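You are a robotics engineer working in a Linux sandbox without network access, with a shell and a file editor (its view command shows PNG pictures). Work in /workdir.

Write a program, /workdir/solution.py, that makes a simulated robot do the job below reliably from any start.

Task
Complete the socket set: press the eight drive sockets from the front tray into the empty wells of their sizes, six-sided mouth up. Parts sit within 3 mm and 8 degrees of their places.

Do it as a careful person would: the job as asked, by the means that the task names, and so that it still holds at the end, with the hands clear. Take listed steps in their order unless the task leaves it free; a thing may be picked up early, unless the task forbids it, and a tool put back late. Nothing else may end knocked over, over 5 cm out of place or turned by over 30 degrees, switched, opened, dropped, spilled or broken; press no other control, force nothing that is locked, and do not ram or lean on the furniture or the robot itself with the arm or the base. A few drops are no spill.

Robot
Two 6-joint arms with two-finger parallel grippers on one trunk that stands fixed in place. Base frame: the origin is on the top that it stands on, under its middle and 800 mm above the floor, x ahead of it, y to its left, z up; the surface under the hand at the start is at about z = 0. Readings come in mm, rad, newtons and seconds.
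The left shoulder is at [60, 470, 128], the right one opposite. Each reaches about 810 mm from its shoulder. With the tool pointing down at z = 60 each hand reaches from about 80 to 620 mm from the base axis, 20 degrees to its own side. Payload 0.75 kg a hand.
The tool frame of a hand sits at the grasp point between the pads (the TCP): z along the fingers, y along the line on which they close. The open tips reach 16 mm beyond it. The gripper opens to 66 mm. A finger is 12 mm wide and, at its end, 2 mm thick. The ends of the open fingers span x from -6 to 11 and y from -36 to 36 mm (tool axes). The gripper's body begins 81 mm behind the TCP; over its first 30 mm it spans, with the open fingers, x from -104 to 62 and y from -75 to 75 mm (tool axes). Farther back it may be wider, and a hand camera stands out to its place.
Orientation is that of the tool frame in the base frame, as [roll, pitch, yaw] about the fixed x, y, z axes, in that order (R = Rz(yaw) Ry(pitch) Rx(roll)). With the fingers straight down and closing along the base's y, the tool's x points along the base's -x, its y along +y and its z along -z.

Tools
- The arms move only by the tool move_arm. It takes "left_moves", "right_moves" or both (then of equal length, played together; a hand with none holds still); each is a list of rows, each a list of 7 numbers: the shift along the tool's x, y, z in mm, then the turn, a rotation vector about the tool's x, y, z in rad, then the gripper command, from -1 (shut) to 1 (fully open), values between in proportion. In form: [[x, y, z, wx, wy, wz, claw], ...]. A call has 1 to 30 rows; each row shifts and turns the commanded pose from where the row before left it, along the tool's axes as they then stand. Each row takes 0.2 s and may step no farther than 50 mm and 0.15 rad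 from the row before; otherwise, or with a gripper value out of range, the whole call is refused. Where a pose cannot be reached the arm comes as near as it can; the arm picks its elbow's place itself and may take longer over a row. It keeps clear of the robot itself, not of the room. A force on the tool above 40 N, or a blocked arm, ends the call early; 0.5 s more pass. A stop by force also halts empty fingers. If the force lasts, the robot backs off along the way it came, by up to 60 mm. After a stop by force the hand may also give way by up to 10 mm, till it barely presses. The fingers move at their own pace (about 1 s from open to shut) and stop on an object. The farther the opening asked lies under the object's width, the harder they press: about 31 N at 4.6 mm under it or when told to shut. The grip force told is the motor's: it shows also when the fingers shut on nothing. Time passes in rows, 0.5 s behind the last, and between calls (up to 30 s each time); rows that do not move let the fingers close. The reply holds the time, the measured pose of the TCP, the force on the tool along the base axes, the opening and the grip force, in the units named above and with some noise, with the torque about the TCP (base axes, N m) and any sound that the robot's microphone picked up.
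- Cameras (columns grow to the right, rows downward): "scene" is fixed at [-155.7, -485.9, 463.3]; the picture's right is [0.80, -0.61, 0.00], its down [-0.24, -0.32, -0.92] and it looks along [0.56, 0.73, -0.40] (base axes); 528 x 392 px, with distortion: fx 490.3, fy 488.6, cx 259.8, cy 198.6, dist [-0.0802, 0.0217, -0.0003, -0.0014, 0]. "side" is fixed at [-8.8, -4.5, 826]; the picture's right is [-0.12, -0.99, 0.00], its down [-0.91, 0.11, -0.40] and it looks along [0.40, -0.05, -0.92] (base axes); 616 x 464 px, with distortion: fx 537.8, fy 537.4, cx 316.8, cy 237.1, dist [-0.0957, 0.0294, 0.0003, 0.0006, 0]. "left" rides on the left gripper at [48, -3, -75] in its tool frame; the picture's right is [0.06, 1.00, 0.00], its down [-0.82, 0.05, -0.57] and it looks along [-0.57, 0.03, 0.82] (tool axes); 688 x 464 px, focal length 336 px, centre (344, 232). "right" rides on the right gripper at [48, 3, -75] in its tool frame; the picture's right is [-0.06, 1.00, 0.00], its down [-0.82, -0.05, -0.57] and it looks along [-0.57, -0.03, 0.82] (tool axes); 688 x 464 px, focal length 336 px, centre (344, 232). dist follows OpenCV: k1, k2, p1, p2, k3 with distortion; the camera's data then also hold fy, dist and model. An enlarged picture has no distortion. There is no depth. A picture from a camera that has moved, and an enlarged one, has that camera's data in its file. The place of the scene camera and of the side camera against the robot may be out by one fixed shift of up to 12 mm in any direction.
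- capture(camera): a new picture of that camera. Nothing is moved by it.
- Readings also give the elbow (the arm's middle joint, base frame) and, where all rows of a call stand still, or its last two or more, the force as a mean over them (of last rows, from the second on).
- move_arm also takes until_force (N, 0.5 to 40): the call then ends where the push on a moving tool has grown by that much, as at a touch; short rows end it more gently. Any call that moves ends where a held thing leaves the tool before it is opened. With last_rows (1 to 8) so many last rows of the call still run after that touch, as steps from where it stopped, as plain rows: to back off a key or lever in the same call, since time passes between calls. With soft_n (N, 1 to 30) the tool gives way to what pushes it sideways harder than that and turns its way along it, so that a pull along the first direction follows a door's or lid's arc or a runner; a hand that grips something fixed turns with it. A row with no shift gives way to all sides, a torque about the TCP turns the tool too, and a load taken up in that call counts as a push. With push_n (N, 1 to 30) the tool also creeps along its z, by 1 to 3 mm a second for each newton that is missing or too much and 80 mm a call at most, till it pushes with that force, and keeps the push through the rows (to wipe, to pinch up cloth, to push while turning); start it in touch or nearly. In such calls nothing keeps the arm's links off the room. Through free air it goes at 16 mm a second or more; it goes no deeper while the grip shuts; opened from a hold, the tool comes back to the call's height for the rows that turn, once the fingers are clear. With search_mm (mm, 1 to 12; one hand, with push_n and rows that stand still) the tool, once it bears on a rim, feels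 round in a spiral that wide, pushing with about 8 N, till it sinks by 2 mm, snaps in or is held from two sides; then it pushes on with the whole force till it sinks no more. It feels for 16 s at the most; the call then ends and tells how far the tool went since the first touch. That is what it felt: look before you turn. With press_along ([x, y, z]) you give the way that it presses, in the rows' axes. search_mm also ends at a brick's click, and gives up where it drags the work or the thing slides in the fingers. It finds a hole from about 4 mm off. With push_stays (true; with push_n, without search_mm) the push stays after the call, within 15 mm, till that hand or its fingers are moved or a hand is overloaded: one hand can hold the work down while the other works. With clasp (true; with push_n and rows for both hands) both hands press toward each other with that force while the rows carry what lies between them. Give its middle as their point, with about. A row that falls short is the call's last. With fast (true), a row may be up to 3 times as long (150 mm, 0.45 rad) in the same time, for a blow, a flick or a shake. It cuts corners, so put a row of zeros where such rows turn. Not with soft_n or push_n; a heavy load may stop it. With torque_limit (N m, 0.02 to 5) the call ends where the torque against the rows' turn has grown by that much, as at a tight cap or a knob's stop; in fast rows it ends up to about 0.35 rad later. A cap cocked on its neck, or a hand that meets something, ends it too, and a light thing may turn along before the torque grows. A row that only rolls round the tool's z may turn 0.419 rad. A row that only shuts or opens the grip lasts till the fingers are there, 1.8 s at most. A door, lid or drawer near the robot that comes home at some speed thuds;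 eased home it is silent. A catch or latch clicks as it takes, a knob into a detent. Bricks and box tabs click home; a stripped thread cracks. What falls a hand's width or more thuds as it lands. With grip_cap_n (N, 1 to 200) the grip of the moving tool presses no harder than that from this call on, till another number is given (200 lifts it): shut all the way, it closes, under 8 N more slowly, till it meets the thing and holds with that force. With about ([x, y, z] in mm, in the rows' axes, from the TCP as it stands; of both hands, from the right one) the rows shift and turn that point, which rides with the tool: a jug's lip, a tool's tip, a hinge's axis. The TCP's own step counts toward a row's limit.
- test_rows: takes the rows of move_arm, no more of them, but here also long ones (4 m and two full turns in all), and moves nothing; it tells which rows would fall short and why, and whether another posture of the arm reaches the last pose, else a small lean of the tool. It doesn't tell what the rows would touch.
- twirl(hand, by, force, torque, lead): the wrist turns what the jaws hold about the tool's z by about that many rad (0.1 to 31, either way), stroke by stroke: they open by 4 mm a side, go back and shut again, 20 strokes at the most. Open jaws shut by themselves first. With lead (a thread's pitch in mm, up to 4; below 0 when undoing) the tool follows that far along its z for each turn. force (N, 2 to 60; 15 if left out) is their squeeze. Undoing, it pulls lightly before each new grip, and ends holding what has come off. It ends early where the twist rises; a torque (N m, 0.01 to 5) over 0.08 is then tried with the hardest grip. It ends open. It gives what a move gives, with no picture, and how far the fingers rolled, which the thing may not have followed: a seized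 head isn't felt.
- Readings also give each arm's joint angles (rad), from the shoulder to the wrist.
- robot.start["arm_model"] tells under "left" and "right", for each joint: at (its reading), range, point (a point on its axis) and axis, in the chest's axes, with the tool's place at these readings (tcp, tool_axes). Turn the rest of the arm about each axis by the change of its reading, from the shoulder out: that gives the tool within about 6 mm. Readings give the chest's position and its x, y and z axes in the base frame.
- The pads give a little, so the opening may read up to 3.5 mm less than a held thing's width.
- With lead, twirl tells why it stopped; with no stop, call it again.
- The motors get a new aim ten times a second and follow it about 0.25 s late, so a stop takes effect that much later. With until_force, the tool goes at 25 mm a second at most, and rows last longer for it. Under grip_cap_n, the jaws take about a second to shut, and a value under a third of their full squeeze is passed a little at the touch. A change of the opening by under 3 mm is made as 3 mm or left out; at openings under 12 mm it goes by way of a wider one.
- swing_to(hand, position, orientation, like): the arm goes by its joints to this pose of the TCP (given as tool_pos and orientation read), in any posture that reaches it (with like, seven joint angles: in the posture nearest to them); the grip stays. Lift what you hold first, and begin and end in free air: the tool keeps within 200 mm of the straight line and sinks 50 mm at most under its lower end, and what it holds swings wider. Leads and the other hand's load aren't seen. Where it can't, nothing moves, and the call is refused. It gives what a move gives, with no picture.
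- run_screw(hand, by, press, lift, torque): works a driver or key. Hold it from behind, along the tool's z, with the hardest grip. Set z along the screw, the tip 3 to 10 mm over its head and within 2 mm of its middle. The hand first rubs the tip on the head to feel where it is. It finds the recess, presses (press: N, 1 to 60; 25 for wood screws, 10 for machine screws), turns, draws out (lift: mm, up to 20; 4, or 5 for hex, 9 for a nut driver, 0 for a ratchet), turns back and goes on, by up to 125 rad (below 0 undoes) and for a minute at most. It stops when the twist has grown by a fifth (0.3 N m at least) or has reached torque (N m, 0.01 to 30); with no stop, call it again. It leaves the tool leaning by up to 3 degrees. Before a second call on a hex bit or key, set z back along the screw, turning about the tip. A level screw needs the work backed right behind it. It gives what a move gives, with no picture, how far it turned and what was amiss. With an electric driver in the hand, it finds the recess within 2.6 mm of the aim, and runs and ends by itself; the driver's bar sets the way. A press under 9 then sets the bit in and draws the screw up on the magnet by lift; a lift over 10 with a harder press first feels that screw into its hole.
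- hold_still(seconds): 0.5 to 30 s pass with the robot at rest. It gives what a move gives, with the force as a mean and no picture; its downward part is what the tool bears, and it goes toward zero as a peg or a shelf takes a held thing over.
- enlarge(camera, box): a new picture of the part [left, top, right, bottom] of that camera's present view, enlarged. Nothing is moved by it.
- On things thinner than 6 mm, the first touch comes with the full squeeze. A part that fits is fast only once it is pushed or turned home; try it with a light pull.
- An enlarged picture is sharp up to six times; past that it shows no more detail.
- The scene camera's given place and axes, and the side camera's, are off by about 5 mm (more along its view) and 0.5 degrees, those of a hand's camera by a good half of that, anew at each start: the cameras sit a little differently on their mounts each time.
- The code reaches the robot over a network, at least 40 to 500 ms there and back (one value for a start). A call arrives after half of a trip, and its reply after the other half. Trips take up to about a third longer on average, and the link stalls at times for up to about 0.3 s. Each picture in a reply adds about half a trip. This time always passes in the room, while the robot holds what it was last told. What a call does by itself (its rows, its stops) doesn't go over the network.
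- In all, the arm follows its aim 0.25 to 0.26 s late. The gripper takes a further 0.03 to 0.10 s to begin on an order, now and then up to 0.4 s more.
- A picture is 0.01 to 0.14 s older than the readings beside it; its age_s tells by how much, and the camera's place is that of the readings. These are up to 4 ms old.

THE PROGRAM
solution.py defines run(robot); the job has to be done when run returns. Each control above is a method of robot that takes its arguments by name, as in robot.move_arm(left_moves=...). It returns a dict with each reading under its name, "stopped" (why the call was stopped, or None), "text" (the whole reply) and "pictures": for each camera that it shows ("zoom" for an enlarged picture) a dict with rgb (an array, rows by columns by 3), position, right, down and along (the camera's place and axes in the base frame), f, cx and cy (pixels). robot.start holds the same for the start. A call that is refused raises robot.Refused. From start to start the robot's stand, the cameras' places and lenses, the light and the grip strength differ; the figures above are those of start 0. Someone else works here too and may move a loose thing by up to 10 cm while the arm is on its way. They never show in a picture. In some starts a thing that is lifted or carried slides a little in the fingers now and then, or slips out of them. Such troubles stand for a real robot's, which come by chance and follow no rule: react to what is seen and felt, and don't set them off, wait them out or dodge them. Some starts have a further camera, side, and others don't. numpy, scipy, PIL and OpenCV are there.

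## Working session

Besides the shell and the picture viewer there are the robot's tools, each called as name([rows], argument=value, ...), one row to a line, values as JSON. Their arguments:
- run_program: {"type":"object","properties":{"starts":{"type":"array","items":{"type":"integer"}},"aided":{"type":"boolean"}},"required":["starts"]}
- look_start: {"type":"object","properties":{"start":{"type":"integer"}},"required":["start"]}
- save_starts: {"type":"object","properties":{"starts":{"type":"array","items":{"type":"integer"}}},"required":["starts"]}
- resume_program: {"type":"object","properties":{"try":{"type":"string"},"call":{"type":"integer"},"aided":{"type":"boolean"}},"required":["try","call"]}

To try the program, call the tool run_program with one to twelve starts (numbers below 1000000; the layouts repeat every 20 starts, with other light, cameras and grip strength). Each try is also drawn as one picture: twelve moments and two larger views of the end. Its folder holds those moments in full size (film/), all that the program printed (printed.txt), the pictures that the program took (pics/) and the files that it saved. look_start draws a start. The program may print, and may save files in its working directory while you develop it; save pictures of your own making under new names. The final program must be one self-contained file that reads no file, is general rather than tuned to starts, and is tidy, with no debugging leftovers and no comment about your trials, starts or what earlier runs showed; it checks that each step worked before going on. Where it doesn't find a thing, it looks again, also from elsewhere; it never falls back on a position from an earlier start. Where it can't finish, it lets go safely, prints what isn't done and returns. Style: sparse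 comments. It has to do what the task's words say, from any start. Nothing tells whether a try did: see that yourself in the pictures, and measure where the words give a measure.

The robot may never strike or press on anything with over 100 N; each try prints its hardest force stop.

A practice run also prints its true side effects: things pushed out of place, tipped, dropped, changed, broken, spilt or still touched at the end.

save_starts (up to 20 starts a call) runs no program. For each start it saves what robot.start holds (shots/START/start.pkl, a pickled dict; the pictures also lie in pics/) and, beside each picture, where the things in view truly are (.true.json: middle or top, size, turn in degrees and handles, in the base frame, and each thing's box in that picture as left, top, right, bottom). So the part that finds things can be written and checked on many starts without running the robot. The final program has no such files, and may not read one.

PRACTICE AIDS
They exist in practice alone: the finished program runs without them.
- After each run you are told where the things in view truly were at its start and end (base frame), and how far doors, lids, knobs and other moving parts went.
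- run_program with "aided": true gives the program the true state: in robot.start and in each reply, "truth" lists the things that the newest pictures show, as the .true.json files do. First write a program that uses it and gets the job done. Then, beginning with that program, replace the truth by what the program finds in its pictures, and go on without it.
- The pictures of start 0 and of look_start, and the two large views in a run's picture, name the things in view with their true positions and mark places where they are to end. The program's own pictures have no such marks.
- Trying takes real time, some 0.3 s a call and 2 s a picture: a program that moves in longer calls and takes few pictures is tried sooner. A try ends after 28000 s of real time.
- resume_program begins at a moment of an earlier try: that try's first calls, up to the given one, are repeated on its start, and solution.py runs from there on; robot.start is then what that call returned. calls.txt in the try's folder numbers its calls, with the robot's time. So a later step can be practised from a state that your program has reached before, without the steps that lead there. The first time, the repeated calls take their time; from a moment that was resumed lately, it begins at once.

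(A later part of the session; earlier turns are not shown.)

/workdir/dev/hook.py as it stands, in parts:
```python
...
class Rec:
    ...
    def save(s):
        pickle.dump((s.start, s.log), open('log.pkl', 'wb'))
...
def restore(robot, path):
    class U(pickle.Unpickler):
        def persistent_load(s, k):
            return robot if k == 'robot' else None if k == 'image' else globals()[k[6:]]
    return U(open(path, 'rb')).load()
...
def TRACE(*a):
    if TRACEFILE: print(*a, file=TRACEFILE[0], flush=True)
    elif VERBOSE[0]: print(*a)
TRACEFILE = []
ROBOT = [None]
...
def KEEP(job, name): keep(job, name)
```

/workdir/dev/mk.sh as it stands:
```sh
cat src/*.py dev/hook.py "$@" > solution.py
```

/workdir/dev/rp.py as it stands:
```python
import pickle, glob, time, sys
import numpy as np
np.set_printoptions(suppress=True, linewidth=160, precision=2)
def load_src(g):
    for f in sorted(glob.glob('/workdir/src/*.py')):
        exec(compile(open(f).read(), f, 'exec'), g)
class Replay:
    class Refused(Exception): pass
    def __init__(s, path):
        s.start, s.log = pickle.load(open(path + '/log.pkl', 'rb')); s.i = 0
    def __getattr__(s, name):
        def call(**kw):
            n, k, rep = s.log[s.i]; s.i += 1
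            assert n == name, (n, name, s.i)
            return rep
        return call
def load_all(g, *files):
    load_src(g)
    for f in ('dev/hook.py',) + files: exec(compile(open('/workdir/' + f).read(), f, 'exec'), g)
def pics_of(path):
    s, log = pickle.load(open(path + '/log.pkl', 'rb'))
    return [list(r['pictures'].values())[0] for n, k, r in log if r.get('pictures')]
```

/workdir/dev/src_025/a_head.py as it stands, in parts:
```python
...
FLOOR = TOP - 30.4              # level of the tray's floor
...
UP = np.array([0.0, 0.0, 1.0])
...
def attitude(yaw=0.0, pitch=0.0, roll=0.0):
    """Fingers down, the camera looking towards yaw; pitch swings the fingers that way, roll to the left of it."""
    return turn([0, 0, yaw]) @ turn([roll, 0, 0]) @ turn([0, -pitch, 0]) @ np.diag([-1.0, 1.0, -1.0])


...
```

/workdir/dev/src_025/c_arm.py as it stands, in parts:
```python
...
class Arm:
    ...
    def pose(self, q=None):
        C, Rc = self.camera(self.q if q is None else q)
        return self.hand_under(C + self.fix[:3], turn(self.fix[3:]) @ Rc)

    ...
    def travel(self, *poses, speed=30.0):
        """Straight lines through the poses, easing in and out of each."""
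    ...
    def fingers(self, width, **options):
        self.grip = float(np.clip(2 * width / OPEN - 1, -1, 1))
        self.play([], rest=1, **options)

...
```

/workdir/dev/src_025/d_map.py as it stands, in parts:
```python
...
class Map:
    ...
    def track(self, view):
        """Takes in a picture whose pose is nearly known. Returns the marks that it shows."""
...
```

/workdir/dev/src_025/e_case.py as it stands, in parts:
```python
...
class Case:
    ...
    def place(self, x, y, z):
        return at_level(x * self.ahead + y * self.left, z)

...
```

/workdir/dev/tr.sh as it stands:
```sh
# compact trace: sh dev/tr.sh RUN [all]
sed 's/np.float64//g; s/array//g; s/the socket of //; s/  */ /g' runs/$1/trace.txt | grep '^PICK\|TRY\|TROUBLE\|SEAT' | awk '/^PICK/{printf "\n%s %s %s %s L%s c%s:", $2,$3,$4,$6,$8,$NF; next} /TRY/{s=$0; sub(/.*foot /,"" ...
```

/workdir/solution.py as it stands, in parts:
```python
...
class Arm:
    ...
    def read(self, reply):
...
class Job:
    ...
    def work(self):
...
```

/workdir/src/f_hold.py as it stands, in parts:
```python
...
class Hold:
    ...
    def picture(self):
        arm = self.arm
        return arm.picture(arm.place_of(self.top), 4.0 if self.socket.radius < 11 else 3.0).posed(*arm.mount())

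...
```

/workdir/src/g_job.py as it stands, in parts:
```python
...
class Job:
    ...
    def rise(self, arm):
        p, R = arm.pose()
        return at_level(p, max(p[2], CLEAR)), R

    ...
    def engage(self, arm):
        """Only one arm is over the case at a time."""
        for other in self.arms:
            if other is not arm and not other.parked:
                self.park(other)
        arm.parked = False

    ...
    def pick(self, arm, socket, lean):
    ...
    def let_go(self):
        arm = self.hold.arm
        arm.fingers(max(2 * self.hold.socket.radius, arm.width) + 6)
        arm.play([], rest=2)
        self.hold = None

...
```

View /workdir/v/a.png

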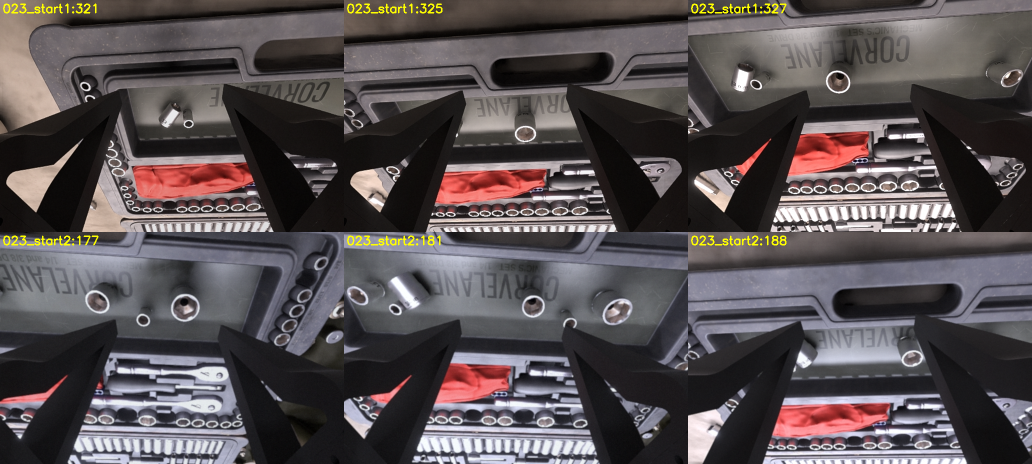

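run_program(starts=[13,14,15,16,17,18,19,21,22,30], aided=true)

```text
start 13: the program ran to its end; ended at 732 s after 472 calls; force stops 0; side effects: none; picture: runs/026_start13/film.png
truly, at the start (base frame, mm): three-eighths drive socket middle [261.0, 108.0, 23.0], turned -90.0 degrees; three-eighths drive socket middle [260.0, -64.0, 23.0], turned -90.0 degrees; three-eighths drive socket middle [260.0, 22.0, 23.0], turned 83.0 degrees; three-eighths drive socket middle [279.0, 151.0, 21.0], turned 83.0 degrees; three-eighths drive socket middle [260.0, -150.0, 21.0], turned 78.0 degrees; three-eighths drive socket middle [278.0, -21.0, 21.0], turned 87.0 degrees; quarter drive socket middle [279.0, 65.0, 20.0], turned 80.0 degrees; quarter drive socket middle [270.0, -116.0, 20.0], turned -9.0 degrees; small ratchet reversing lever middle [351.0, 144.0, 36.0], turned to -24.0 degrees (shut -24.0, open 24.0); small ratchet release button middle [352.0, 163.0, 36.0], slid to -0.0 (shut 0.0, open 2.0); small ratchet middle [352.0, 102.0, 30.0], turned -90.0 degrees; nylon pouch middle [383.0, -106.0, 28.0]; large ratchet reversing lever middle [419.0, 142.0, 36.0], turned to -24.0 degrees (shut -24.0, open 24.0); large ratchet release button middle [421.0, 166.0, 36.0], slid to -0.0 (shut 0.0, open 2.0); spinner handle middle [385.0, 93.0, 24.0], turned -102.0 degrees; large ratchet middle [420.0, 81.0, 28.0], turned -90.0 degrees
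truly, at the end (base frame, mm): three-eighths drive socket middle [458.0, 29.0, 23.0], turned -123.0 degrees; three-eighths drive socket middle [458.0, 97.0, 23.0], turned -110.0 degrees; three-eighths drive socket middle [460.0, -56.0, 23.0], turned 102.0 degrees; three-eighths drive socket middle [461.0, 174.0, 25.0], turned 44.0 degrees; three-eighths drive socket middle [463.0, -151.0, 25.0], turned 104.0 degrees; three-eighths drive socket middle [438.0, 217.0, 25.0], turned 151.0 degrees; quarter drive socket middle [275.0, -218.0, 26.0], turned 9.0 degrees; quarter drive socket middle [228.0, 220.0, 26.0], turned 54.0 degrees; flange nut middle [260.0, 282.0, 23.0], turned -90.0 degrees; wide stud washer middle [260.0, 282.0, 19.0], turned -90.0 degrees; steel parts dish middle [270.0, -430.0, 21.0], turned -90.0 degrees; flange nut middle [371.0, 278.0, 23.0], turned -90.0 degrees; wide stud washer middle [371.0, 278.0, 19.0], turned -90.0 degrees; quarter drive socket middle [259.0, -218.0, 26.0], turned -12.0 degrees; quarter drive socket middle [294.0, -218.0, 26.0], turned 153.0 degrees; quarter drive socket middle [244.0, -218.0, 26.0], turned 159.0 degrees
truly, parts that move: small ratchet reversing lever turns from -24 (shut) to 24 (open) degrees: -24 at the start, -24 to -24 on the way, -24 at the end; small ratchet release button slides from 0 (shut) to 2 (open) mm: -0 at the start, -0 to -0 on the way, -0 at the end; large ratchet reversing lever turns from -24 (shut) to 24 (open) degrees: -24 at the start, -24 to -24 on the way, -24 at the end; large ratchet release button slides from 0 (shut) to 2 (open) mm: -0 at the start, -0 to -0 on the way, -0 at the end
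filled 8 of 8

start 14: the program ran to its end; ended at 866 s after 499 calls; force stops 0; side effects: none; picture: runs/026_start14/film.png
truly, at the start (base frame, mm): three-eighths drive socket middle [261.0, 108.0, 23.0], turned -90.0 degrees; three-eighths drive socket middle [260.0, -64.0, 23.0], turned -90.0 degrees; three-eighths drive socket middle [260.0, 22.0, 23.0], turned 83.0 degrees; three-eighths drive socket middle [279.0, 151.0, 21.0], turned 83.0 degrees; three-eighths drive socket middle [260.0, -150.0, 21.0], turned 78.0 degrees; three-eighths drive socket middle [278.0, -21.0, 21.0], turned 87.0 degrees; quarter drive socket middle [279.0, 65.0, 20.0], turned 80.0 degrees; quarter drive socket middle [270.0, -116.0, 20.0], turned -9.0 degrees; small ratchet release button middle [352.0, 163.0, 36.0], slid to -0.0 (shut 0.0, open 2.0); small ratchet reversing lever middle [351.0, 144.0, 36.0], turned to -24.0 degrees (shut -24.0, open 24.0); large ratchet release button middle [421.0, 166.0, 36.0], slid to -0.0 (shut 0.0, open 2.0); large ratchet reversing lever middle [419.0, 142.0, 36.0], turned to -24.0 degrees (shut -24.0, open 24.0); three-eighths drive socket middle [378.0, 219.0, 25.0], turned -111.0 degrees; quarter drive socket middle [351.0, 218.0, 26.0], turned 150.0 degrees; three-eighths drive socket middle [398.0, 218.0, 25.0], turned 164.0 degrees; nylon pouch middle [383.0, -106.0, 28.0]
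truly, at the end (base frame, mm): three-eighths drive socket middle [457.0, 30.0, 23.0], turned -126.0 degrees; three-eighths drive socket middle [459.0, 96.0, 23.0], turned -112.0 degrees; three-eighths drive socket middle [460.0, -57.0, 23.0], turned 101.0 degrees; three-eighths drive socket middle [462.0, 175.0, 25.0], turned 61.0 degrees; three-eighths drive socket middle [463.0, -151.0, 25.0], turned 104.0 degrees; three-eighths drive socket middle [438.0, 217.0, 25.0], turned 152.0 degrees; quarter drive socket middle [275.0, -218.0, 26.0], turned 12.0 degrees; quarter drive socket middle [229.0, 220.0, 26.0], turned 56.0 degrees; flange nut middle [260.0, 282.0, 23.0], turned -90.0 degrees; wide stud washer middle [260.0, 282.0, 19.0], turned -90.0 degrees; flange nut middle [371.0, 278.0, 23.0], turned -90.0 degrees; steel parts dish middle [270.0, -430.0, 21.0], turned -90.0 degrees; wide stud washer middle [371.0, 278.0, 19.0], turned -90.0 degrees; quarter drive socket middle [274.0, 220.0, 26.0], turned 90.0 degrees; quarter drive socket middle [291.0, 220.0, 26.0], turned 88.0 degrees; quarter drive socket middle [257.0, 220.0, 26.0], turned -105.0 degrees
truly, parts that move: small ratchet release button slides from 0 (shut) to 2 (open) mm: -0 at the start, -0 to -0 on the way, -0 at the end; small ratchet reversing lever turns from -24 (shut) to 24 (open) degrees: -24 at the start, -24 to -24 on the way, -24 at the end; large ratchet release button slides from 0 (shut) to 2 (open) mm: -0 at the start, -0 to -0 on the way, -0 at the end; large ratchet reversing lever turns from -24 (shut) to 24 (open) degrees: -24 at the start, -24 to -24 on the way, -24 at the end
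filled 8 of 8

start 15: the program ran to its end; ended at 662 s after 459 calls; force stops 0; side effects: none; picture: runs/026_start15/film.png
truly, at the start (base frame, mm): three-eighths drive socket middle [261.0, 108.0, 23.0], turned -90.0 degrees; three-eighths drive socket middle [260.0, -64.0, 23.0], turned -90.0 degrees; three-eighths drive socket middle [260.0, 22.0, 23.0], turned 83.0 degrees; three-eighths drive socket middle [279.0, 151.0, 21.0], turned 83.0 degrees; three-eighths drive socket middle [260.0, -150.0, 21.0], turned 78.0 degrees; three-eighths drive socket middle [278.0, -21.0, 21.0], turned 87.0 degrees; quarter drive socket middle [279.0, 65.0, 20.0], turned 80.0 degrees; quarter drive socket middle [270.0, -116.0, 20.0], turned -9.0 degrees; nylon pouch middle [383.0, -106.0, 28.0]; quarter drive socket middle [310.0, -218.0, 26.0], turned 87.0 degrees; quarter drive socket middle [329.0, -218.0, 26.0], turned -115.0 degrees; quarter drive socket middle [292.0, -218.0, 26.0], turned 153.0 degrees; quarter drive socket middle [350.0, -218.0, 26.0], turned 6.0 degrees; quarter drive socket middle [259.0, -218.0, 26.0], turned -12.0 degrees; three-eighths drive socket middle [390.0, -218.0, 25.0], turned 120.0 degrees; quarter drive socket middle [244.0, -218.0, 26.0], turned 159.0 degrees
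truly, at the end (base frame, mm): three-eighths drive socket middle [458.0, 30.0, 23.0], turned -123.0 degrees; three-eighths drive socket middle [459.0, 97.0, 23.0], turned -112.0 degrees; three-eighths drive socket middle [459.0, -56.0, 23.0], turned 101.0 degrees; three-eighths drive socket middle [461.0, 175.0, 25.0], turned 44.0 degrees; three-eighths drive socket middle [463.0, -151.0, 25.0], turned 108.0 degrees; three-eighths drive socket middle [438.0, 217.0, 25.0], turned 146.0 degrees; quarter drive socket middle [275.0, -217.0, 26.0], turned 10.0 degrees; quarter drive socket middle [228.0, 221.0, 26.0], turned 62.0 degrees; flange nut middle [260.0, 282.0, 23.0], turned -90.0 degrees; wide stud washer middle [260.0, 282.0, 19.0], turned -90.0 degrees; flange nut middle [371.0, 278.0, 23.0], turned -90.0 degrees; steel parts dish middle [270.0, -430.0, 21.0], turned -90.0 degrees; quarter drive socket middle [292.0, -218.0, 26.0], turned 153.0 degrees; quarter drive socket middle [310.0, -218.0, 26.0], turned 87.0 degrees; wide stud washer middle [371.0, 278.0, 19.0], turned -90.0 degrees; quarter drive socket middle [259.0, -218.0, 26.0], turned -12.0 degrees
truly, parts that move: small ratchet reversing lever turns from -24 (shut) to 24 (open) degrees: -24 at the start, -24 to -24 on the way, -24 at the end; small ratchet release button slides from 0 (shut) to 2 (open) mm: -0 at the start, -0 to -0 on the way, -0 at the end; large ratchet release button slides from 0 (shut) to 2 (open) mm: -0 at the start, -0 to -0 on the way, -0 at the end; large ratchet reversing lever turns from -24 (shut) to 24 (open) degrees: -24 at the start, -24 to -24 on the way, -24 at the end
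filled 8 of 8

start 16: the program ran to its end; ended at 841 s after 545 calls; force stops 0; side effects: none; picture: runs/026_start16/film.png
truly, at the start (base frame, mm): three-eighths drive socket middle [261.0, 108.0, 23.0], turned -90.0 degrees; three-eighths drive socket middle [260.0, -64.0, 23.0], turned -90.0 degrees; three-eighths drive socket middle [260.0, 22.0, 23.0], turned 83.0 degrees; three-eighths drive socket middle [279.0, 151.0, 21.0], turned 83.0 degrees; three-eighths drive socket middle [260.0, -150.0, 21.0], turned 78.0 degrees; three-eighths drive socket middle [278.0, -21.0, 21.0], turned 87.0 degrees; quarter drive socket middle [279.0, 65.0, 20.0], turned 80.0 degrees; quarter drive socket middle [270.0, -116.0, 20.0], turned -9.0 degrees; small ratchet reversing lever middle [351.0, 144.0, 36.0], turned to -24.0 degrees (shut -24.0, open 24.0); small ratchet release button middle [352.0, 163.0, 36.0], slid to -0.0 (shut 0.0, open 2.0); small ratchet middle [352.0, 102.0, 30.0], turned -90.0 degrees; large ratchet reversing lever middle [419.0, 142.0, 36.0], turned to -24.0 degrees (shut -24.0, open 24.0); nylon pouch middle [383.0, -106.0, 28.0]; large ratchet release button middle [421.0, 166.0, 36.0], slid to -0.0 (shut 0.0, open 2.0); large ratchet middle [420.0, 81.0, 28.0], turned -90.0 degrees; spinner handle middle [385.0, 93.0, 24.0], turned -102.0 degrees
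truly, at the end (base frame, mm): three-eighths drive socket middle [457.0, 30.0, 23.0], turned -123.0 degrees; three-eighths drive socket middle [458.0, 97.0, 23.0], turned -99.0 degrees; three-eighths drive socket middle [460.0, -56.0, 23.0], turned 101.0 degrees; three-eighths drive socket middle [462.0, 174.0, 25.0], turned 52.0 degrees; three-eighths drive socket middle [463.0, -151.0, 25.0], turned 108.0 degrees; three-eighths drive socket middle [438.0, 217.0, 25.0], turned 149.0 degrees; quarter drive socket middle [275.0, -218.0, 26.0], turned 9.0 degrees; quarter drive socket middle [228.0, 220.0, 26.0], turned 59.0 degrees; flange nut middle [260.0, 282.0, 23.0], turned -90.0 degrees; wide stud washer middle [260.0, 282.0, 19.0], turned -90.0 degrees; flange nut middle [371.0, 278.0, 23.0], turned -90.0 degrees; wide stud washer middle [371.0, 278.0, 19.0], turned -90.0 degrees; quarter drive socket middle [291.0, 220.0, 26.0], turned 88.0 degrees; quarter drive socket middle [310.0, 220.0, 26.0], turned 89.0 degrees; quarter drive socket middle [274.0, 220.0, 26.0], turned 90.0 degrees; quarter drive socket middle [329.0, 220.0, 26.0], turned -42.0 degrees
truly, parts that move: small ratchet reversing lever turns from -24 (shut) to 24 (open) degrees: -24 at the start, -24 to -24 on the way, -24 at the end; small ratchet release button slides from 0 (shut) to 2 (open) mm: -0 at the start, -0 to -0 on the way, -0 at the end; large ratchet reversing lever turns from -24 (shut) to 24 (open) degrees: -24 at the start, -24 to -24 on the way, -24 at the end; large ratchet release button slides from 0 (shut) to 2 (open) mm: -0 at the start, -0 to -0 on the way, -0 at the end
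filled 8 of 8

start 17: the program ran to its end; ended at 782 s after 467 calls; force stops 0; side effects: none; picture: runs/026_start17/film.png
truly, at the start (base frame, mm): three-eighths drive socket middle [261.0, 108.0, 23.0], turned -90.0 degrees; three-eighths drive socket middle [260.0, -64.0, 23.0], turned -90.0 degrees; three-eighths drive socket middle [260.0, 22.0, 23.0], turned 83.0 degrees; three-eighths drive socket middle [279.0, 151.0, 21.0], turned 83.0 degrees; three-eighths drive socket middle [260.0, -150.0, 21.0], turned 78.0 degrees; three-eighths drive socket middle [278.0, -21.0, 21.0], turned 87.0 degrees; quarter drive socket middle [279.0, 65.0, 20.0], turned 80.0 degrees; quarter drive socket middle [270.0, -116.0, 20.0], turned -9.0 degrees; nylon pouch middle [383.0, -106.0, 28.0]; small ratchet reversing lever middle [351.0, 144.0, 36.0], turned to -24.0 degrees (shut -24.0, open 24.0); small ratchet release button middle [352.0, 163.0, 36.0], slid to -0.0 (shut 0.0, open 2.0); small ratchet middle [352.0, 102.0, 30.0], turned -90.0 degrees; quarter drive socket middle [329.0, -218.0, 26.0], turned -115.0 degrees; quarter drive socket middle [310.0, -218.0, 26.0], turned 87.0 degrees; quarter drive socket middle [350.0, -218.0, 26.0], turned 6.0 degrees; quarter drive socket middle [292.0, -218.0, 26.0], turned 153.0 degrees
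truly, at the end (base frame, mm): three-eighths drive socket middle [458.0, 30.0, 23.0], turned -122.0 degrees; three-eighths drive socket middle [458.0, 97.0, 23.0], turned -109.0 degrees; three-eighths drive socket middle [459.0, -56.0, 23.0], turned 100.0 degrees; three-eighths drive socket middle [462.0, 174.0, 25.0], turned 47.0 degrees; three-eighths drive socket middle [462.0, -152.0, 25.0], turned 109.0 degrees; three-eighths drive socket middle [438.0, 217.0, 25.0], turned 155.0 degrees; quarter drive socket middle [275.0, -218.0, 26.0], turned 10.0 degrees; quarter drive socket middle [228.0, 221.0, 26.0], turned 62.0 degrees; flange nut middle [260.0, 282.0, 23.0], turned -90.0 degrees; wide stud washer middle [260.0, 282.0, 19.0], turned -90.0 degrees; flange nut middle [371.0, 278.0, 23.0], turned -90.0 degrees; steel parts dish middle [270.0, -430.0, 21.0], turned -90.0 degrees; wide stud washer middle [371.0, 278.0, 19.0], turned -90.0 degrees; quarter drive socket middle [292.0, -218.0, 26.0], turned 153.0 degrees; quarter drive socket middle [310.0, -218.0, 26.0], turned 87.0 degrees; quarter drive socket middle [291.0, 220.0, 26.0], turned 88.0 degrees
truly, parts that move: small ratchet reversing lever turns from -24 (shut) to 24 (open) degrees: -24 at the start, -24 to -24 on the way, -24 at the end; small ratchet release button slides from 0 (shut) to 2 (open) mm: -0 at the start, -0 to -0 on the way, -0 at the end; large ratchet reversing lever turns from -24 (shut) to 24 (open) degrees: -24 at the start, -24 to -24 on the way, -24 at the end; large ratchet release button slides from 0 (shut) to 2 (open) mm: -0 at the start, -0 to -0 on the way, -0 at the end
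filled 8 of 8

start 18: the program ran to its end; ended at 906 s after 559 calls; force stops 0; side effects: none; picture: runs/026_start18/film.png
truly, at the start (base frame, mm): three-eighths drive socket middle [261.0, 108.0, 23.0], turned -90.0 degrees; three-eighths drive socket middle [260.0, -64.0, 23.0], turned -90.0 degrees; three-eighths drive socket middle [260.0, 22.0, 23.0], turned 83.0 degrees; three-eighths drive socket middle [279.0, 151.0, 21.0], turned 83.0 degrees; three-eighths drive socket middle [260.0, -150.0, 21.0], turned 78.0 degrees; three-eighths drive socket middle [278.0, -21.0, 21.0], turned 87.0 degrees; quarter drive socket middle [279.0, 65.0, 20.0], turned 80.0 degrees; quarter drive socket middle [270.0, -116.0, 20.0], turned -9.0 degrees; quarter drive socket middle [310.0, -218.0, 26.0], turned 87.0 degrees; quarter drive socket middle [329.0, -218.0, 26.0], turned -115.0 degrees; quarter drive socket middle [292.0, -218.0, 26.0], turned 153.0 degrees; small ratchet reversing lever middle [351.0, 144.0, 36.0], turned to -24.0 degrees (shut -24.0, open 24.0); small ratchet release button middle [352.0, 163.0, 36.0], slid to -0.0 (shut 0.0, open 2.0); quarter drive socket middle [350.0, -218.0, 26.0], turned 6.0 degrees; nylon pouch middle [383.0, -106.0, 28.0]; quarter drive socket middle [259.0, -218.0, 26.0], turned -12.0 degrees
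truly, at the end (base frame, mm): three-eighths drive socket middle [457.0, 29.0, 23.0], turned -119.0 degrees; three-eighths drive socket middle [459.0, 96.0, 23.0], turned -107.0 degrees; three-eighths drive socket middle [460.0, -56.0, 23.0], turned 101.0 degrees; three-eighths drive socket middle [462.0, 174.0, 25.0], turned 49.0 degrees; three-eighths drive socket middle [463.0, -151.0, 25.0], turned 107.0 degrees; three-eighths drive socket middle [438.0, 217.0, 25.0], turned 150.0 degrees; quarter drive socket middle [275.0, -218.0, 26.0], turned 8.0 degrees; quarter drive socket middle [229.0, 221.0, 26.0], turned 62.0 degrees; flange nut middle [260.0, 282.0, 23.0], turned -90.0 degrees; wide stud washer middle [260.0, 282.0, 19.0], turned -90.0 degrees; flange nut middle [371.0, 278.0, 23.0], turned -90.0 degrees; steel parts dish middle [270.0, -430.0, 21.0], turned -90.0 degrees; quarter drive socket middle [292.0, -218.0, 26.0], turned 153.0 degrees; quarter drive socket middle [310.0, -218.0, 26.0], turned 87.0 degrees; wide stud washer middle [371.0, 278.0, 19.0], turned -90.0 degrees; quarter drive socket middle [259.0, -218.0, 26.0], turned -12.0 degrees
truly, parts that move: small ratchet reversing lever turns from -24 (shut) to 24 (open) degrees: -24 at the start, -24 to -24 on the way, -24 at the end; small ratchet release button slides from 0 (shut) to 2 (open) mm: -0 at the start, -0 to -0 on the way, -0 at the end; large ratchet release button slides from 0 (shut) to 2 (open) mm: -0 at the start, -0 to -0 on the way, -0 at the end; large ratchet reversing lever turns from -24 (shut) to 24 (open) degrees: -24 at the start, -24 to -24 on the way, -24 at the end
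the socket of 22 x 30 mm was put back for a new grasp
filled 8 of 8

start 19: the program ran to its end; ended at 911 s after 570 calls; force stops 0; side effects: none; picture: runs/026_start19/film.png
truly, at the start (base frame, mm): three-eighths drive socket middle [261.0, 108.0, 23.0], turned -90.0 degrees; three-eighths drive socket middle [260.0, -64.0, 23.0], turned -90.0 degrees; three-eighths drive socket middle [260.0, 22.0, 23.0], turned 83.0 degrees; three-eighths drive socket middle [279.0, 151.0, 21.0], turned 83.0 degrees; three-eighths drive socket middle [260.0, -150.0, 21.0], turned 78.0 degrees; three-eighths drive socket middle [278.0, -21.0, 21.0], turned 87.0 degrees; quarter drive socket middle [279.0, 65.0, 20.0], turned 80.0 degrees; quarter drive socket middle [270.0, -116.0, 20.0], turned -9.0 degrees; small ratchet reversing lever middle [351.0, 144.0, 36.0], turned to -24.0 degrees (shut -24.0, open 24.0); small ratchet release button middle [352.0, 163.0, 36.0], slid to -0.0 (shut 0.0, open 2.0); small ratchet middle [352.0, 102.0, 30.0], turned -90.0 degrees; nylon pouch middle [383.0, -106.0, 28.0]; large ratchet reversing lever middle [419.0, 142.0, 36.0], turned to -24.0 degrees (shut -24.0, open 24.0); large ratchet release button middle [421.0, 166.0, 36.0], slid to -0.0 (shut 0.0, open 2.0); quarter drive socket middle [329.0, -218.0, 26.0], turned -115.0 degrees; spinner handle middle [385.0, 93.0, 24.0], turned -102.0 degrees
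truly, at the end (base frame, mm): three-eighths drive socket middle [458.0, 29.0, 23.0], turned -122.0 degrees; three-eighths drive socket middle [459.0, 96.0, 23.0], turned -111.0 degrees; three-eighths drive socket middle [460.0, -56.0, 23.0], turned 106.0 degrees; three-eighths drive socket middle [461.0, 174.0, 25.0], turned 50.0 degrees; three-eighths drive socket middle [463.0, -152.0, 25.0], turned 109.0 degrees; three-eighths drive socket middle [438.0, 217.0, 25.0], turned 146.0 degrees; quarter drive socket middle [275.0, -219.0, 26.0], turned 9.0 degrees; quarter drive socket middle [228.0, 221.0, 26.0], turned 71.0 degrees; flange nut middle [260.0, 282.0, 23.0], turned -90.0 degrees; wide stud washer middle [260.0, 282.0, 19.0], turned -90.0 degrees; flange nut middle [371.0, 278.0, 23.0], turned -90.0 degrees; steel parts dish middle [270.0, -430.0, 21.0], turned -90.0 degrees; wide stud washer middle [371.0, 278.0, 19.0], turned -90.0 degrees; quarter drive socket middle [292.0, -218.0, 26.0], turned 153.0 degrees; quarter drive socket middle [310.0, -218.0, 26.0], turned 87.0 degrees; quarter drive socket middle [259.0, -218.0, 26.0], turned -12.0 degrees
truly, parts that move: small ratchet reversing lever turns from -24 (shut) to 24 (open) degrees: -24 at the start, -24 to -24 on the way, -24 at the end; small ratchet release button slides from 0 (shut) to 2 (open) mm: -0 at the start, -0 to -0 on the way, -0 at the end; large ratchet reversing lever turns from -24 (shut) to 24 (open) degrees: -24 at the start, -24 to -24 on the way, -24 at the end; large ratchet release button slides from 0 (shut) to 2 (open) mm: -0 at the start, -0 to -0 on the way, -0 at the end
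the socket of 28 x 30 mm was put back for a new grasp
filled 8 of 8

start 21: the program ran to its end; ended at 1182 s after 657 calls; force stops 0; side effects: none; picture: runs/026_start21/film.png
truly, at the start (base frame, mm): three-eighths drive socket middle [261.0, 58.0, 23.0], turned -90.0 degrees; three-eighths drive socket middle [260.0, -114.0, 23.0], turned -90.0 degrees; three-eighths drive socket middle [260.0, -28.0, 23.0], turned 83.0 degrees; three-eighths drive socket middle [279.0, 101.0, 21.0], turned 83.0 degrees; three-eighths drive socket middle [260.0, -200.0, 21.0], turned 78.0 degrees; three-eighths drive socket middle [278.0, -71.0, 21.0], turned 87.0 degrees; quarter drive socket middle [279.0, 15.0, 20.0], turned 80.0 degrees; quarter drive socket middle [270.0, -166.0, 20.0], turned -9.0 degrees; small ratchet release button middle [352.0, 113.0, 36.0], slid to -0.0 (shut 0.0, open 2.0); small ratchet reversing lever middle [351.0, 94.0, 36.0], turned to -24.0 degrees (shut -24.0, open 24.0); small ratchet middle [352.0, 52.0, 30.0], turned -90.0 degrees; quarter drive socket middle [329.0, 170.0, 26.0], turned -42.0 degrees; quarter drive socket middle [351.0, 168.0, 26.0], turned 150.0 degrees; quarter drive socket middle [310.0, 170.0, 26.0], turned 89.0 degrees; large ratchet release button middle [421.0, 116.0, 36.0], slid to -0.0 (shut 0.0, open 2.0); quarter drive socket middle [291.0, 170.0, 26.0], turned 88.0 degrees
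truly, at the end (base frame, mm): three-eighths drive socket middle [458.0, -20.0, 23.0], turned -71.0 degrees; three-eighths drive socket middle [458.0, 47.0, 23.0], turned -103.0 degrees; three-eighths drive socket middle [460.0, -106.0, 23.0], turned 104.0 degrees; three-eighths drive socket middle [462.0, 124.0, 25.0], turned 57.0 degrees; three-eighths drive socket middle [463.0, -201.0, 25.0], turned 120.0 degrees; three-eighths drive socket middle [438.0, 167.0, 25.0], turned 155.0 degrees; quarter drive socket middle [275.0, -268.0, 26.0], turned 11.0 degrees; quarter drive socket middle [228.0, 170.0, 26.0], turned 71.0 degrees; quarter drive socket middle [292.0, -268.0, 26.0], turned 153.0 degrees; quarter drive socket middle [259.0, -268.0, 26.0], turned -12.0 degrees; quarter drive socket middle [310.0, -268.0, 26.0], turned 87.0 degrees; quarter drive socket middle [244.0, -268.0, 26.0], turned 159.0 degrees; quarter drive socket middle [329.0, -268.0, 26.0], turned -115.0 degrees; quarter drive socket middle [229.0, -268.0, 26.0], turned -173.0 degrees; quarter drive socket middle [350.0, -268.0, 26.0], turned 6.0 degrees; quarter drive socket middle [214.0, -268.0, 26.0], turned -21.0 degrees
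truly, parts that move: small ratchet release button slides from 0 (shut) to 2 (open) mm: -0 at the start, -0 to -0 on the way, -0 at the end; small ratchet reversing lever turns from -24 (shut) to 24 (open) degrees: -24 at the start, -24 to -24 on the way, -24 at the end; large ratchet release button slides from 0 (shut) to 2 (open) mm: -0 at the start, -0 to -0 on the way, -0 at the end; large ratchet reversing lever turns from -24 (shut) to 24 (open) degrees: -24 at the start, -24 to -24 on the way, -24 at the end
the socket of 11 x 25 mm was put back for a new grasp
filled 8 of 8

start 22: the program ran to its end; ended at 955 s after 497 calls; force stops 0; side effects: none; picture: runs/026_start22/film.png
truly, at the start (base frame, mm): three-eighths drive socket middle [261.0, 108.0, 23.0], turned -90.0 degrees; three-eighths drive socket middle [260.0, -64.0, 23.0], turned -90.0 degrees; three-eighths drive socket middle [260.0, 22.0, 23.0], turned 83.0 degrees; three-eighths drive socket middle [279.0, 151.0, 21.0], turned 83.0 degrees; three-eighths drive socket middle [260.0, -150.0, 21.0], turned 78.0 degrees; three-eighths drive socket middle [278.0, -21.0, 21.0], turned 87.0 degrees; quarter drive socket middle [279.0, 65.0, 20.0], turned 80.0 degrees; quarter drive socket middle [270.0, -116.0, 20.0], turned -9.0 degrees; small ratchet release button middle [352.0, 163.0, 36.0], slid to -0.0 (shut 0.0, open 2.0); small ratchet reversing lever middle [351.0, 144.0, 36.0], turned to -24.0 degrees (shut -24.0, open 24.0); large ratchet release button middle [421.0, 166.0, 36.0], slid to -0.0 (shut 0.0, open 2.0); quarter drive socket middle [351.0, 218.0, 26.0], turned 150.0 degrees; three-eighths drive socket middle [378.0, 219.0, 25.0], turned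 -111.0 degrees; three-eighths drive socket middle [398.0, 218.0, 25.0], turned 164.0 degrees; quarter drive socket middle [329.0, 220.0, 26.0], turned -42.0 degrees; large ratchet reversing lever middle [419.0, 142.0, 36.0], turned to -24.0 degrees (shut -24.0, open 24.0)
truly, at the end (base frame, mm): three-eighths drive socket middle [458.0, 29.0, 23.0], turned -121.0 degrees; three-eighths drive socket middle [458.0, 96.0, 23.0], turned -110.0 degrees; three-eighths drive socket middle [460.0, -56.0, 23.0], turned 102.0 degrees; three-eighths drive socket middle [462.0, 174.0, 25.0], turned 50.0 degrees; three-eighths drive socket middle [463.0, -151.0, 25.0], turned 110.0 degrees; three-eighths drive socket middle [437.0, 217.0, 25.0], turned 151.0 degrees; quarter drive socket middle [275.0, -218.0, 26.0], turned 11.0 degrees; quarter drive socket middle [228.0, 220.0, 26.0], turned 59.0 degrees; flange nut middle [260.0, 282.0, 23.0], turned -90.0 degrees; wide stud washer middle [260.0, 282.0, 19.0], turned -90.0 degrees; flange nut middle [371.0, 278.0, 23.0], turned -90.0 degrees; wide stud washer middle [371.0, 278.0, 19.0], turned -90.0 degrees; steel parts dish middle [270.0, -430.0, 21.0], turned -90.0 degrees; quarter drive socket middle [291.0, 220.0, 26.0], turned 88.0 degrees; quarter drive socket middle [274.0, 220.0, 26.0], turned 90.0 degrees; quarter drive socket middle [310.0, 220.0, 26.0], turned 89.0 degrees
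truly, parts that move: small ratchet release button slides from 0 (shut) to 2 (open) mm: -0 at the start, -0 to -0 on the way, -0 at the end; small ratchet reversing lever turns from -24 (shut) to 24 (open) degrees: -24 at the start, -24 to -24 on the way, -24 at the end; large ratchet release button slides from 0 (shut) to 2 (open) mm: -0 at the start, -0 to -0 on the way, -0 at the end; large ratchet reversing lever turns from -24 (shut) to 24 (open) degrees: -24 at the start, -24 to -24 on the way, -24 at the end
filled 8 of 8

start 30: the program ran to its end; ended at 845 s after 558 calls; force stops 0; side effects: none; picture: runs/026_start30/film.png
truly, at the start (base frame, mm): three-eighths drive socket middle [261.0, 58.0, 23.0], turned -90.0 degrees; three-eighths drive socket middle [260.0, -114.0, 23.0], turned -90.0 degrees; three-eighths drive socket middle [260.0, -28.0, 23.0], turned 83.0 degrees; three-eighths drive socket middle [279.0, 101.0, 21.0], turned 83.0 degrees; three-eighths drive socket middle [260.0, -200.0, 21.0], turned 78.0 degrees; three-eighths drive socket middle [278.0, -71.0, 21.0], turned 87.0 degrees; quarter drive socket middle [279.0, 15.0, 20.0], turned 80.0 degrees; quarter drive socket middle [270.0, -166.0, 20.0], turned -9.0 degrees; small ratchet reversing lever middle [351.0, 94.0, 36.0], turned to -24.0 degrees (shut -24.0, open 24.0); small ratchet release button middle [352.0, 113.0, 36.0], slid to -0.0 (shut 0.0, open 2.0); small ratchet middle [352.0, 52.0, 30.0], turned -90.0 degrees; large ratchet reversing lever middle [419.0, 92.0, 36.0], turned to -24.0 degrees (shut -24.0, open 24.0); large ratchet release button middle [421.0, 116.0, 36.0], slid to -0.0 (shut 0.0, open 2.0); large ratchet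 middle [420.0, 31.0, 28.0], turned -90.0 degrees; spinner handle middle [385.0, 43.0, 24.0], turned -102.0 degrees; quarter drive socket middle [351.0, 168.0, 26.0], turned 150.0 degrees
truly, at the end (base frame, mm): three-eighths drive socket middle [458.0, -20.0, 23.0], turned -63.0 degrees; three-eighths drive socket middle [458.0, 46.0, 23.0], turned -109.0 degrees; three-eighths drive socket middle [459.0, -107.0, 23.0], turned 106.0 degrees; three-eighths drive socket middle [461.0, 124.0, 25.0], turned 61.0 degrees; three-eighths drive socket middle [463.0, -201.0, 25.0], turned 118.0 degrees; three-eighths drive socket middle [438.0, 167.0, 25.0], turned 149.0 degrees; quarter drive socket middle [275.0, -268.0, 26.0], turned 10.0 degrees; quarter drive socket middle [230.0, 170.0, 26.0], turned 70.0 degrees; quarter drive socket middle [292.0, -268.0, 26.0], turned 153.0 degrees; quarter drive socket middle [310.0, -268.0, 26.0], turned 87.0 degrees; quarter drive socket middle [259.0, -268.0, 26.0], turned -12.0 degrees; quarter drive socket middle [329.0, -268.0, 26.0], turned -115.0 degrees; quarter drive socket middle [244.0, -268.0, 26.0], turned 159.0 degrees; quarter drive socket middle [229.0, -268.0, 26.0], turned -173.0 degrees; quarter drive socket middle [350.0, -268.0, 26.0], turned 6.0 degrees; quarter drive socket middle [214.0, -268.0, 26.0], turned -21.0 degrees
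truly, parts that move: small ratchet reversing lever turns from -24 (shut) to 24 (open) degrees: -24 at the start, -24 to -24 on the way, -24 at the end; small ratchet release button slides from 0 (shut) to 2 (open) mm: -0 at the start, -0 to -0 on the way, -0 at the end; large ratchet reversing lever turns from -24 (shut) to 24 (open) degrees: -24 at the start, -24 to -24 on the way, -24 at the end; large ratchet release button slides from 0 (shut) to 2 (open) mm: -0 at the start, -0 to -0 on the way, -0 at the end
the socket of 11 x 25 mm was put back for a new grasp
filled 8 of 8
```

```bash
cd /workdir; for s in 13 14 15 16 17 18 19 21 22 30; do echo == $s; sh dev/tr.sh 026_start$s | sed 's/\[ /[/g' | awk 'gsub(/ t /," t ")>1 || /!/ || gsub(/ S/," S")>1'; grep -c '^well' runs/026_start$s/trace.txt; done 2>&1 | cut -c1-300
```

```text
== 13
12 x 25 left L15 c249: [-0.3 0.3 5. ] t 4.2  [-0.4 -0.2 -6.4] t 5.2  S37.4
14 x 25 right L5 c302: [1.7 -0.4 0.1] t 5.0  [2.3 2.3 0.3] t 4.4  [-0.6 -0.4 -5.5] t 5.6  S38.4
9
== 14
12 x 25 left L15 c203: [0.6 1. 5.6] t 4.3  [-0.1 -0.2 -4.8] t 4.7  S38.1
14 x 25 right L3 c302: [1.1 -0.9 0.6] t 5.5  [3.6 0.1 0.7] t 4.6  [-0.5 1.9 0.7] t 4.8  [-0.3 -0.5 -5.4] t 5.1  S36.2
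18 x 27 right L0 c441: [1.5 0.7 4.8] t 5.8  [2. -1.3 -5.7] t 4.3  S37.2
9
== 15
28 x 30 left L9 c158: [0.7 0.7 3.6] t 5.3  [-0.2 -0.2 -4.9] t 4.7  S39.3
23 x 30 right L3 c348: [2. 1.4 3.4] t 5.7  [-0.8 -0.4 -5. ] t 4.7  S38.8
18 x 27 right L0 c404: [1.3 1.7 4.5] t 6.3  [-0.9 0.8 -7.2] t 4.8  S38.9
9
== 16
25 x 30 left L0 c75: [1.7 -0.1 2.8] t 5.9  [-0.2 -1. -4.9] t 5.0  S38.9
28 x 30 left L7 c173: [1. -0.9 3.3] t 5.6  [-0.5 -0.5 -5.8] t 4.6  S39.2
19 x 27 left L0 c227: [1.9 -0.8 3.7] t 6.0  [0.4 -0.5 3.4] t 5.6  [-0.8 -0. -6.9] t 4.5  S38.4
23 x 30 right L3 c327: [1.3 1.1 3.9] t 5.0  [-0.9 -1.2 -6.5] t 4.3  S39.0
14 x 25 right L3 c389: [-0.9 -1.2 5.1] t 5.2  [-0.8 -0.7 5.2] t 5.0  [3.2 1.9 0.6] t 4.8  [0.6 -1. 5.2] t 5.2  [0.8 -0. -5.2] t 5.7  S38.8
18 x 27 right L0 c475: [1. 0.2 4.2] t 5.4  [0.3 -0.2 4.3] t 5.2  [-1.4 -0.1 -8. ] t 4.2  S39.1
11
== 17
25 x 30 left L2 c71: [1.2 -0.8 3.1] t 5.4  [0.5 -0.4 -5.2] t 4.2  S37.8
12 x 25 left L15 c222: [-0.3 0.1 4.5] t 4.2  [0.3 -0.5 -5.8] t 5.1  S36.9
9
== 18
28 x 30 left L9 c158: [1.8 -1.5 4. ] t 5.2  [0.7 -0.2 -4.9] t 4.5  S38.7
20 x 27 left L0 c260: [-0.2 3.6 9.1] t 12.2  [0.6 -0.6 -4.4] t 5.3  S38.3
22 x 30 right L2 c369: [1.4 0.9 -0.5] t 6.0  [0.4 1.6 -1.5] t 8.9  !22 x 30 mm was put back for a new grasp call 435
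18 x 27 right L0 c452: [1. -0.6 5. ] t 5.8  [0.2 0.6 4.5] t 5.6  [0.2 -0.8 -6.3] t 4.6  S38.6
9
== 19
28 x 30 left L9 c75: [0.7 -1.5 -1.7] t 7.9  !28 x 30 mm was put back for a new grasp call 130
18 x 27 right L0 c242: [0.8 0.2 4.2] t 5.2  [-0.3 0.9 -5.2] t 4.2  S38.7
14 x 27 left L0 c298: [-1.3 1.4 4.2] t 4.7  [0.5 -0.4 -5.3] t 4.4  S38.1
12 x 25 left L15 c396: [-0.9 0.4 5.3] t 4.0  [0.5 -0.4 -5.7] t 4.9  S38.7
28 x 30 left L9 c506: [1.1 -0.7 3.3] t 5.3  [0.6 0.2 -5.4] t 4.8  S38.9
11
== 21
25 x 30 left L14 c79: [1.1 0.1 4.2] t 5.2  [-0.4 -1.4 -6.1] t 4.6  S33.6
19 x 27 left L0 c186: [1.3 -0.5 4.4] t 5.2  [-0.7 1. 3.7] t 4.7  [-0.5 -1.3 -4.9] t 4.4  S38.6
28 x 30 right L10 c247: [0.4 1.1 2.9] t 5.1  [0.6 1.3 3.1] t 5.1  [-0.3 -1.2 -1.4] t 4.0  [0. 1.9 0. ] t 4.9  [-0.5 -1.2 -5.6] t 4.8  S39.1
14 x 25 right L0 c353: [-0.2 -1.3 5.6] t 4.5  [0.8 2.1 0.7] t 4.2  [-0.9 -1.1 -7.5] t 5.1  S38.5
22 x 30 right L0 c416: [0.4 0.5 3.5] t 5.4  [-0.9 -1.3 -6. ] t 4.1  S38.9
18 x 27 right L0 c478: [1.1 -0.2 4.4] t 5.7  [-0.4 -0.4 0. ] t 4.9  [0.2 -1.6 4.3] t 5.2  [-0.3 -0.9 -6.5] t 5.3  S38.5
11 x 25 right L0 c559: !11 x 25 mm was put back for a new grasp call 588
11 x 25 left L0 c605: [0.7 1. 4.8] t 4.2  [0.6 0.2 -5.1] t 4.7  S37.9
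13
== 22
11 x 25 left L15 c254: [0.1 0.6 5.3] t 3.9  [0.5 -0.2 -5.1] t 4.8  S38.0
14 x 25 right L3 c305: [-0.7 -2.1 6.5] t 4.9  [-0.1 -0.8 6.3] t 4.5  [2.4 1.8 1.4] t 4.0  [0.7 -0.6 6.5] t 4.5  [0.4 -0. -6.3] t 5.4  S38.4
22 x 30 right L3 c392: [1.3 -1. 4.2] t 5.9  [0.1 0.9 -5.1] t 4.3  S38.4
9
== 30
14 x 27 left L5 c124: [0.2 0.8 4.5] t 4.7  [-0.1 -0.1 -6. ] t 4.6  S36.9
25 x 30 left L15 c180: [1.4 -1.2 3.2] t 5.6  [0.6 -1.8 -1. ] t 5.5  [0.9 -1.6 -1. ] t 5.5  [0.9 0. -5.6] t 5.8  S38.2
11 x 25 right L0 c458: !11 x 25 mm was put back for a new grasp call 487
11 x 25 left L0 c504: [-0.8 0.5 5.3] t 4.7  [1.3 0.3 -6.6] t 5.4  S37.8
13
```

```bash
cd /workdir && cat > dev/snap.py <<'E'
"""replays a run with its own solution.py and pickles the job before every pick: runs/RUN/pickN.job"""
import sys, os
from rp import *
run = sys.argv[1]
g = {}
exec(compile(open('runs/%s/solution.py' % run).read(), 'sol', 'exec'), g)
g['VERBOSE'][0] = False; g['KEEP'] = lambda *a: None
rp = Replay('runs/' + run); robot = g['ROBOT'][0] = g['Rec'](rp)
of = g['Job'].fit
def fit(self, socket):
    socket.well.tries -= 1
    g['keep'](self, 'runs/%s/pick%d' % (run, rp.i))
    socket.well.tries += 1
    print(rp.i, [str(s)[14:] for s in self.sockets if s.well and not s.well.filled], flush=True)
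    return of(self, socket)
g['Job'].fit = fit
g['Job'](robot).work()
E
(timeout 560 python dev/snap.py 026_start13 > v/s13.txt 2>&1 &  timeout 560 python dev/snap.py 026_start21 > v/s21.txt 2>&1; wait); tail -n 9 v/s13.txt v/s21.txt; cat dev/exp9.py | head -20; ls -la runs/026_start13 | head -30; df -h . | tail -1
```

```text
==> v/s13.txt <==
71 ['25 x 30 mm', '14 x 25 mm', '22 x 30 mm', '14 x 27 mm', '28 x 30 mm', '19 x 27 mm', '18 x 27 mm', '12 x 25 mm']
116 ['14 x 25 mm', '22 x 30 mm', '14 x 27 mm', '28 x 30 mm', '19 x 27 mm', '18 x 27 mm', '12 x 25 mm']
159 ['14 x 25 mm', '22 x 30 mm', '28 x 30 mm', '19 x 27 mm', '18 x 27 mm', '12 x 25 mm']
204 ['14 x 25 mm', '22 x 30 mm', '19 x 27 mm', '18 x 27 mm', '12 x 25 mm']
249 ['14 x 25 mm', '22 x 30 mm', '18 x 27 mm', '12 x 25 mm']
302 ['14 x 25 mm', '22 x 30 mm', '18 x 27 mm']
371 ['22 x 30 mm', '18 x 27 mm']
417 ['18 x 27 mm']
filled 8 of 8

==> v/s21.txt <==
186 ['28 x 30 mm', '14 x 25 mm', '22 x 30 mm', '19 x 27 mm', '18 x 27 mm', '11 x 25 mm']
247 ['28 x 30 mm', '14 x 25 mm', '22 x 30 mm', '18 x 27 mm', '11 x 25 mm']
353 ['14 x 25 mm', '22 x 30 mm', '18 x 27 mm', '11 x 25 mm']
416 ['22 x 30 mm', '18 x 27 mm', '11 x 25 mm']
478 ['18 x 27 mm', '11 x 25 mm']
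559 ['11 x 25 mm']
the socket of 11 x 25 mm was put back for a new grasp
605 ['11 x 25 mm']
filled 8 of 8
def run(robot):
    robot = Rec(robot)
    try:
        job = restore(robot, '/workdir/runs/010_start0/wells.job')
        for a in job.arms: a.drag = {-1: 0.008, 1: 0.008}; a.rub = 1.5
        socks = assign(job)
        rng = np.random.default_rng(0)
        for size, yawrow in ((28.3, False), (19.4, True)):
            sock = min(socks, key=lambda s: abs(2 * s.radius - size))
            hold = pick(job, sock); arm, well = hold.arm, sock.well
            yaw = -np.pi / 2 if yawrow else arm.heading(well.at(0))
            p, R0 = arm.pose()
            arm.travel((p + 55 * UP, R0))
            for tilt in (0.0, 0.1):
                R = turn([0, -tilt, 0]) @ hold.upright(yaw)
                arm.travel(arm.above(hold.foot, well.at(DECK), R, 38))
                for k in range(7):
                    VERBOSE[0] = k < 2
                    bias = 1.6 * np.array([np.cos(k * np.pi / 3), np.sin(k * np.pi / 3), 0]) * (k > 0)
                    arm.slide(hold.foot, well.at(44) + bias, 5)
total 90104
drwxr-xr-x  4 agent agent     4096 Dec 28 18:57 .
drwxr-xr-x 50 agent agent     4096 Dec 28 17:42 ..
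-rw-r--r--  1 agent agent     9668 Jan  1  1970 calls.txt
drwxr-xr-x  2 agent agent     4096 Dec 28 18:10 film
-rw-r--r--  1 agent agent  1538285 Jan  1  1970 film.png
-rw-r--r--  1 agent agent 86905561 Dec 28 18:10 log.pkl
-rw-r--r--  1 agent agent   372297 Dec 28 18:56 pick116.job
-rw-r--r--  1 agent agent   387968 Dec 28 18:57 pick159.job
-rw-r--r--  1 agent agent   402344 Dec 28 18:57 pick204.job
-rw-r--r--  1 agent agent   418392 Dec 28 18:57 pick249.job
-rw-r--r--  1 agent agent   435978 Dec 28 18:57 pick302.job
-rw-r--r--  1 agent agent   459805 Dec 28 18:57 pick371.job
-rw-r--r--  1 agent agent   470984 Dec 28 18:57 pick417.job
-rw-r--r--  1 agent agent   357955 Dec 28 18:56 pick71.job
drwxr-xr-x  2 agent agent     4096 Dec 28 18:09 pics
-rw-r--r--  1 agent agent       14 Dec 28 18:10 printed.txt
-rw-r--r--  1 agent agent    61640 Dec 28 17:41 solution.py
-rw-r--r--  1 agent agent    32083 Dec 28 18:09 trace.txt
-rw-r--r--  1 agent agent   356647 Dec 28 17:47 wells.job
/dev/vda        252G  5.9G   76G   8% /
```

```bash
cd /workdir && cat > dev/topple.py <<'E'
def topple(job, dia, spot, yaw, side, height=3):
    socket = min((s for s in job.sockets if s.mark.present), key=lambda s: abs(2 * s.radius - dia))
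    arm = job.arms[side]
    job.pick(arm, socket, 0)
    hold = job.hold
    spot = job.case.place(job.case.back - 190 + spot[0], np.mean(job.case.sides) + spot[1], FLOOR + socket.radius * 0.8 + height)
    R = attitude(yaw, 0.85)
    arm.travel(job.rise(arm), (spot + 50 * UP - R @ hold.foot, R))
    arm.travel((spot - R @ hold.foot, R), speed=12)
    job.let_go()
    arm.fingers(50)
    p, R = arm.pose()
    arm.travel((p + 60 * UP, R), (p + 80 * UP, attitude(yaw)))
    arm.picture()
E
cat > dev/e1.py <<'E'
def run(robot):
    TRACEFILE.append(open('trace.txt', 'w'))
    robot = ROBOT[0] = Rec(robot)
    try:
        job = restore(robot, '/workdir/runs/026_start13/pick249.job')
        topple(job, 22.5, (0, 120), -1.2, 0)
        topple(job, 11.5, (10, -20), 1.3, 1)
        topple(job, 17.9, (5, -100), 0.5, 1)
        case = job.case
        for arm in job.arms[::-1]:
            job.engage(arm); arm.grip = 1.0
            for y in (150, 85, 20):
                R = attitude(0, -0.2)
                mid = case.place(case.back - 190, np.mean(case.sides) + y * arm.sign, FLOOR)
                arm.travel(job.rise(arm), (mid + 225 * UP - R @ arm.lens, R))
                v = arm.picture(); shown = job.map.track(v)
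                z = arm.picture(mid, 2.0)
                TRACE('view', len(robot.log), len(shown), arm.fix)
                pickle.dump((v.gray, v.f, v.c, v.C, v.R, z.gray, z.f, z.c), open('view%d.pkl' % len(robot.log), 'wb'))
        KEEP(job, 'lying')
        TRACE([(t['centre'], t['tilt'], t['size'], t) for t in robot.log[-2][2]['truth'] if 'socket' in t['name'] and t['tilt'] > 20])
    finally:
        robot.save()
E
sh dev/mk.sh dev/topple.py dev/e1.py
```

```text
(no output)
```

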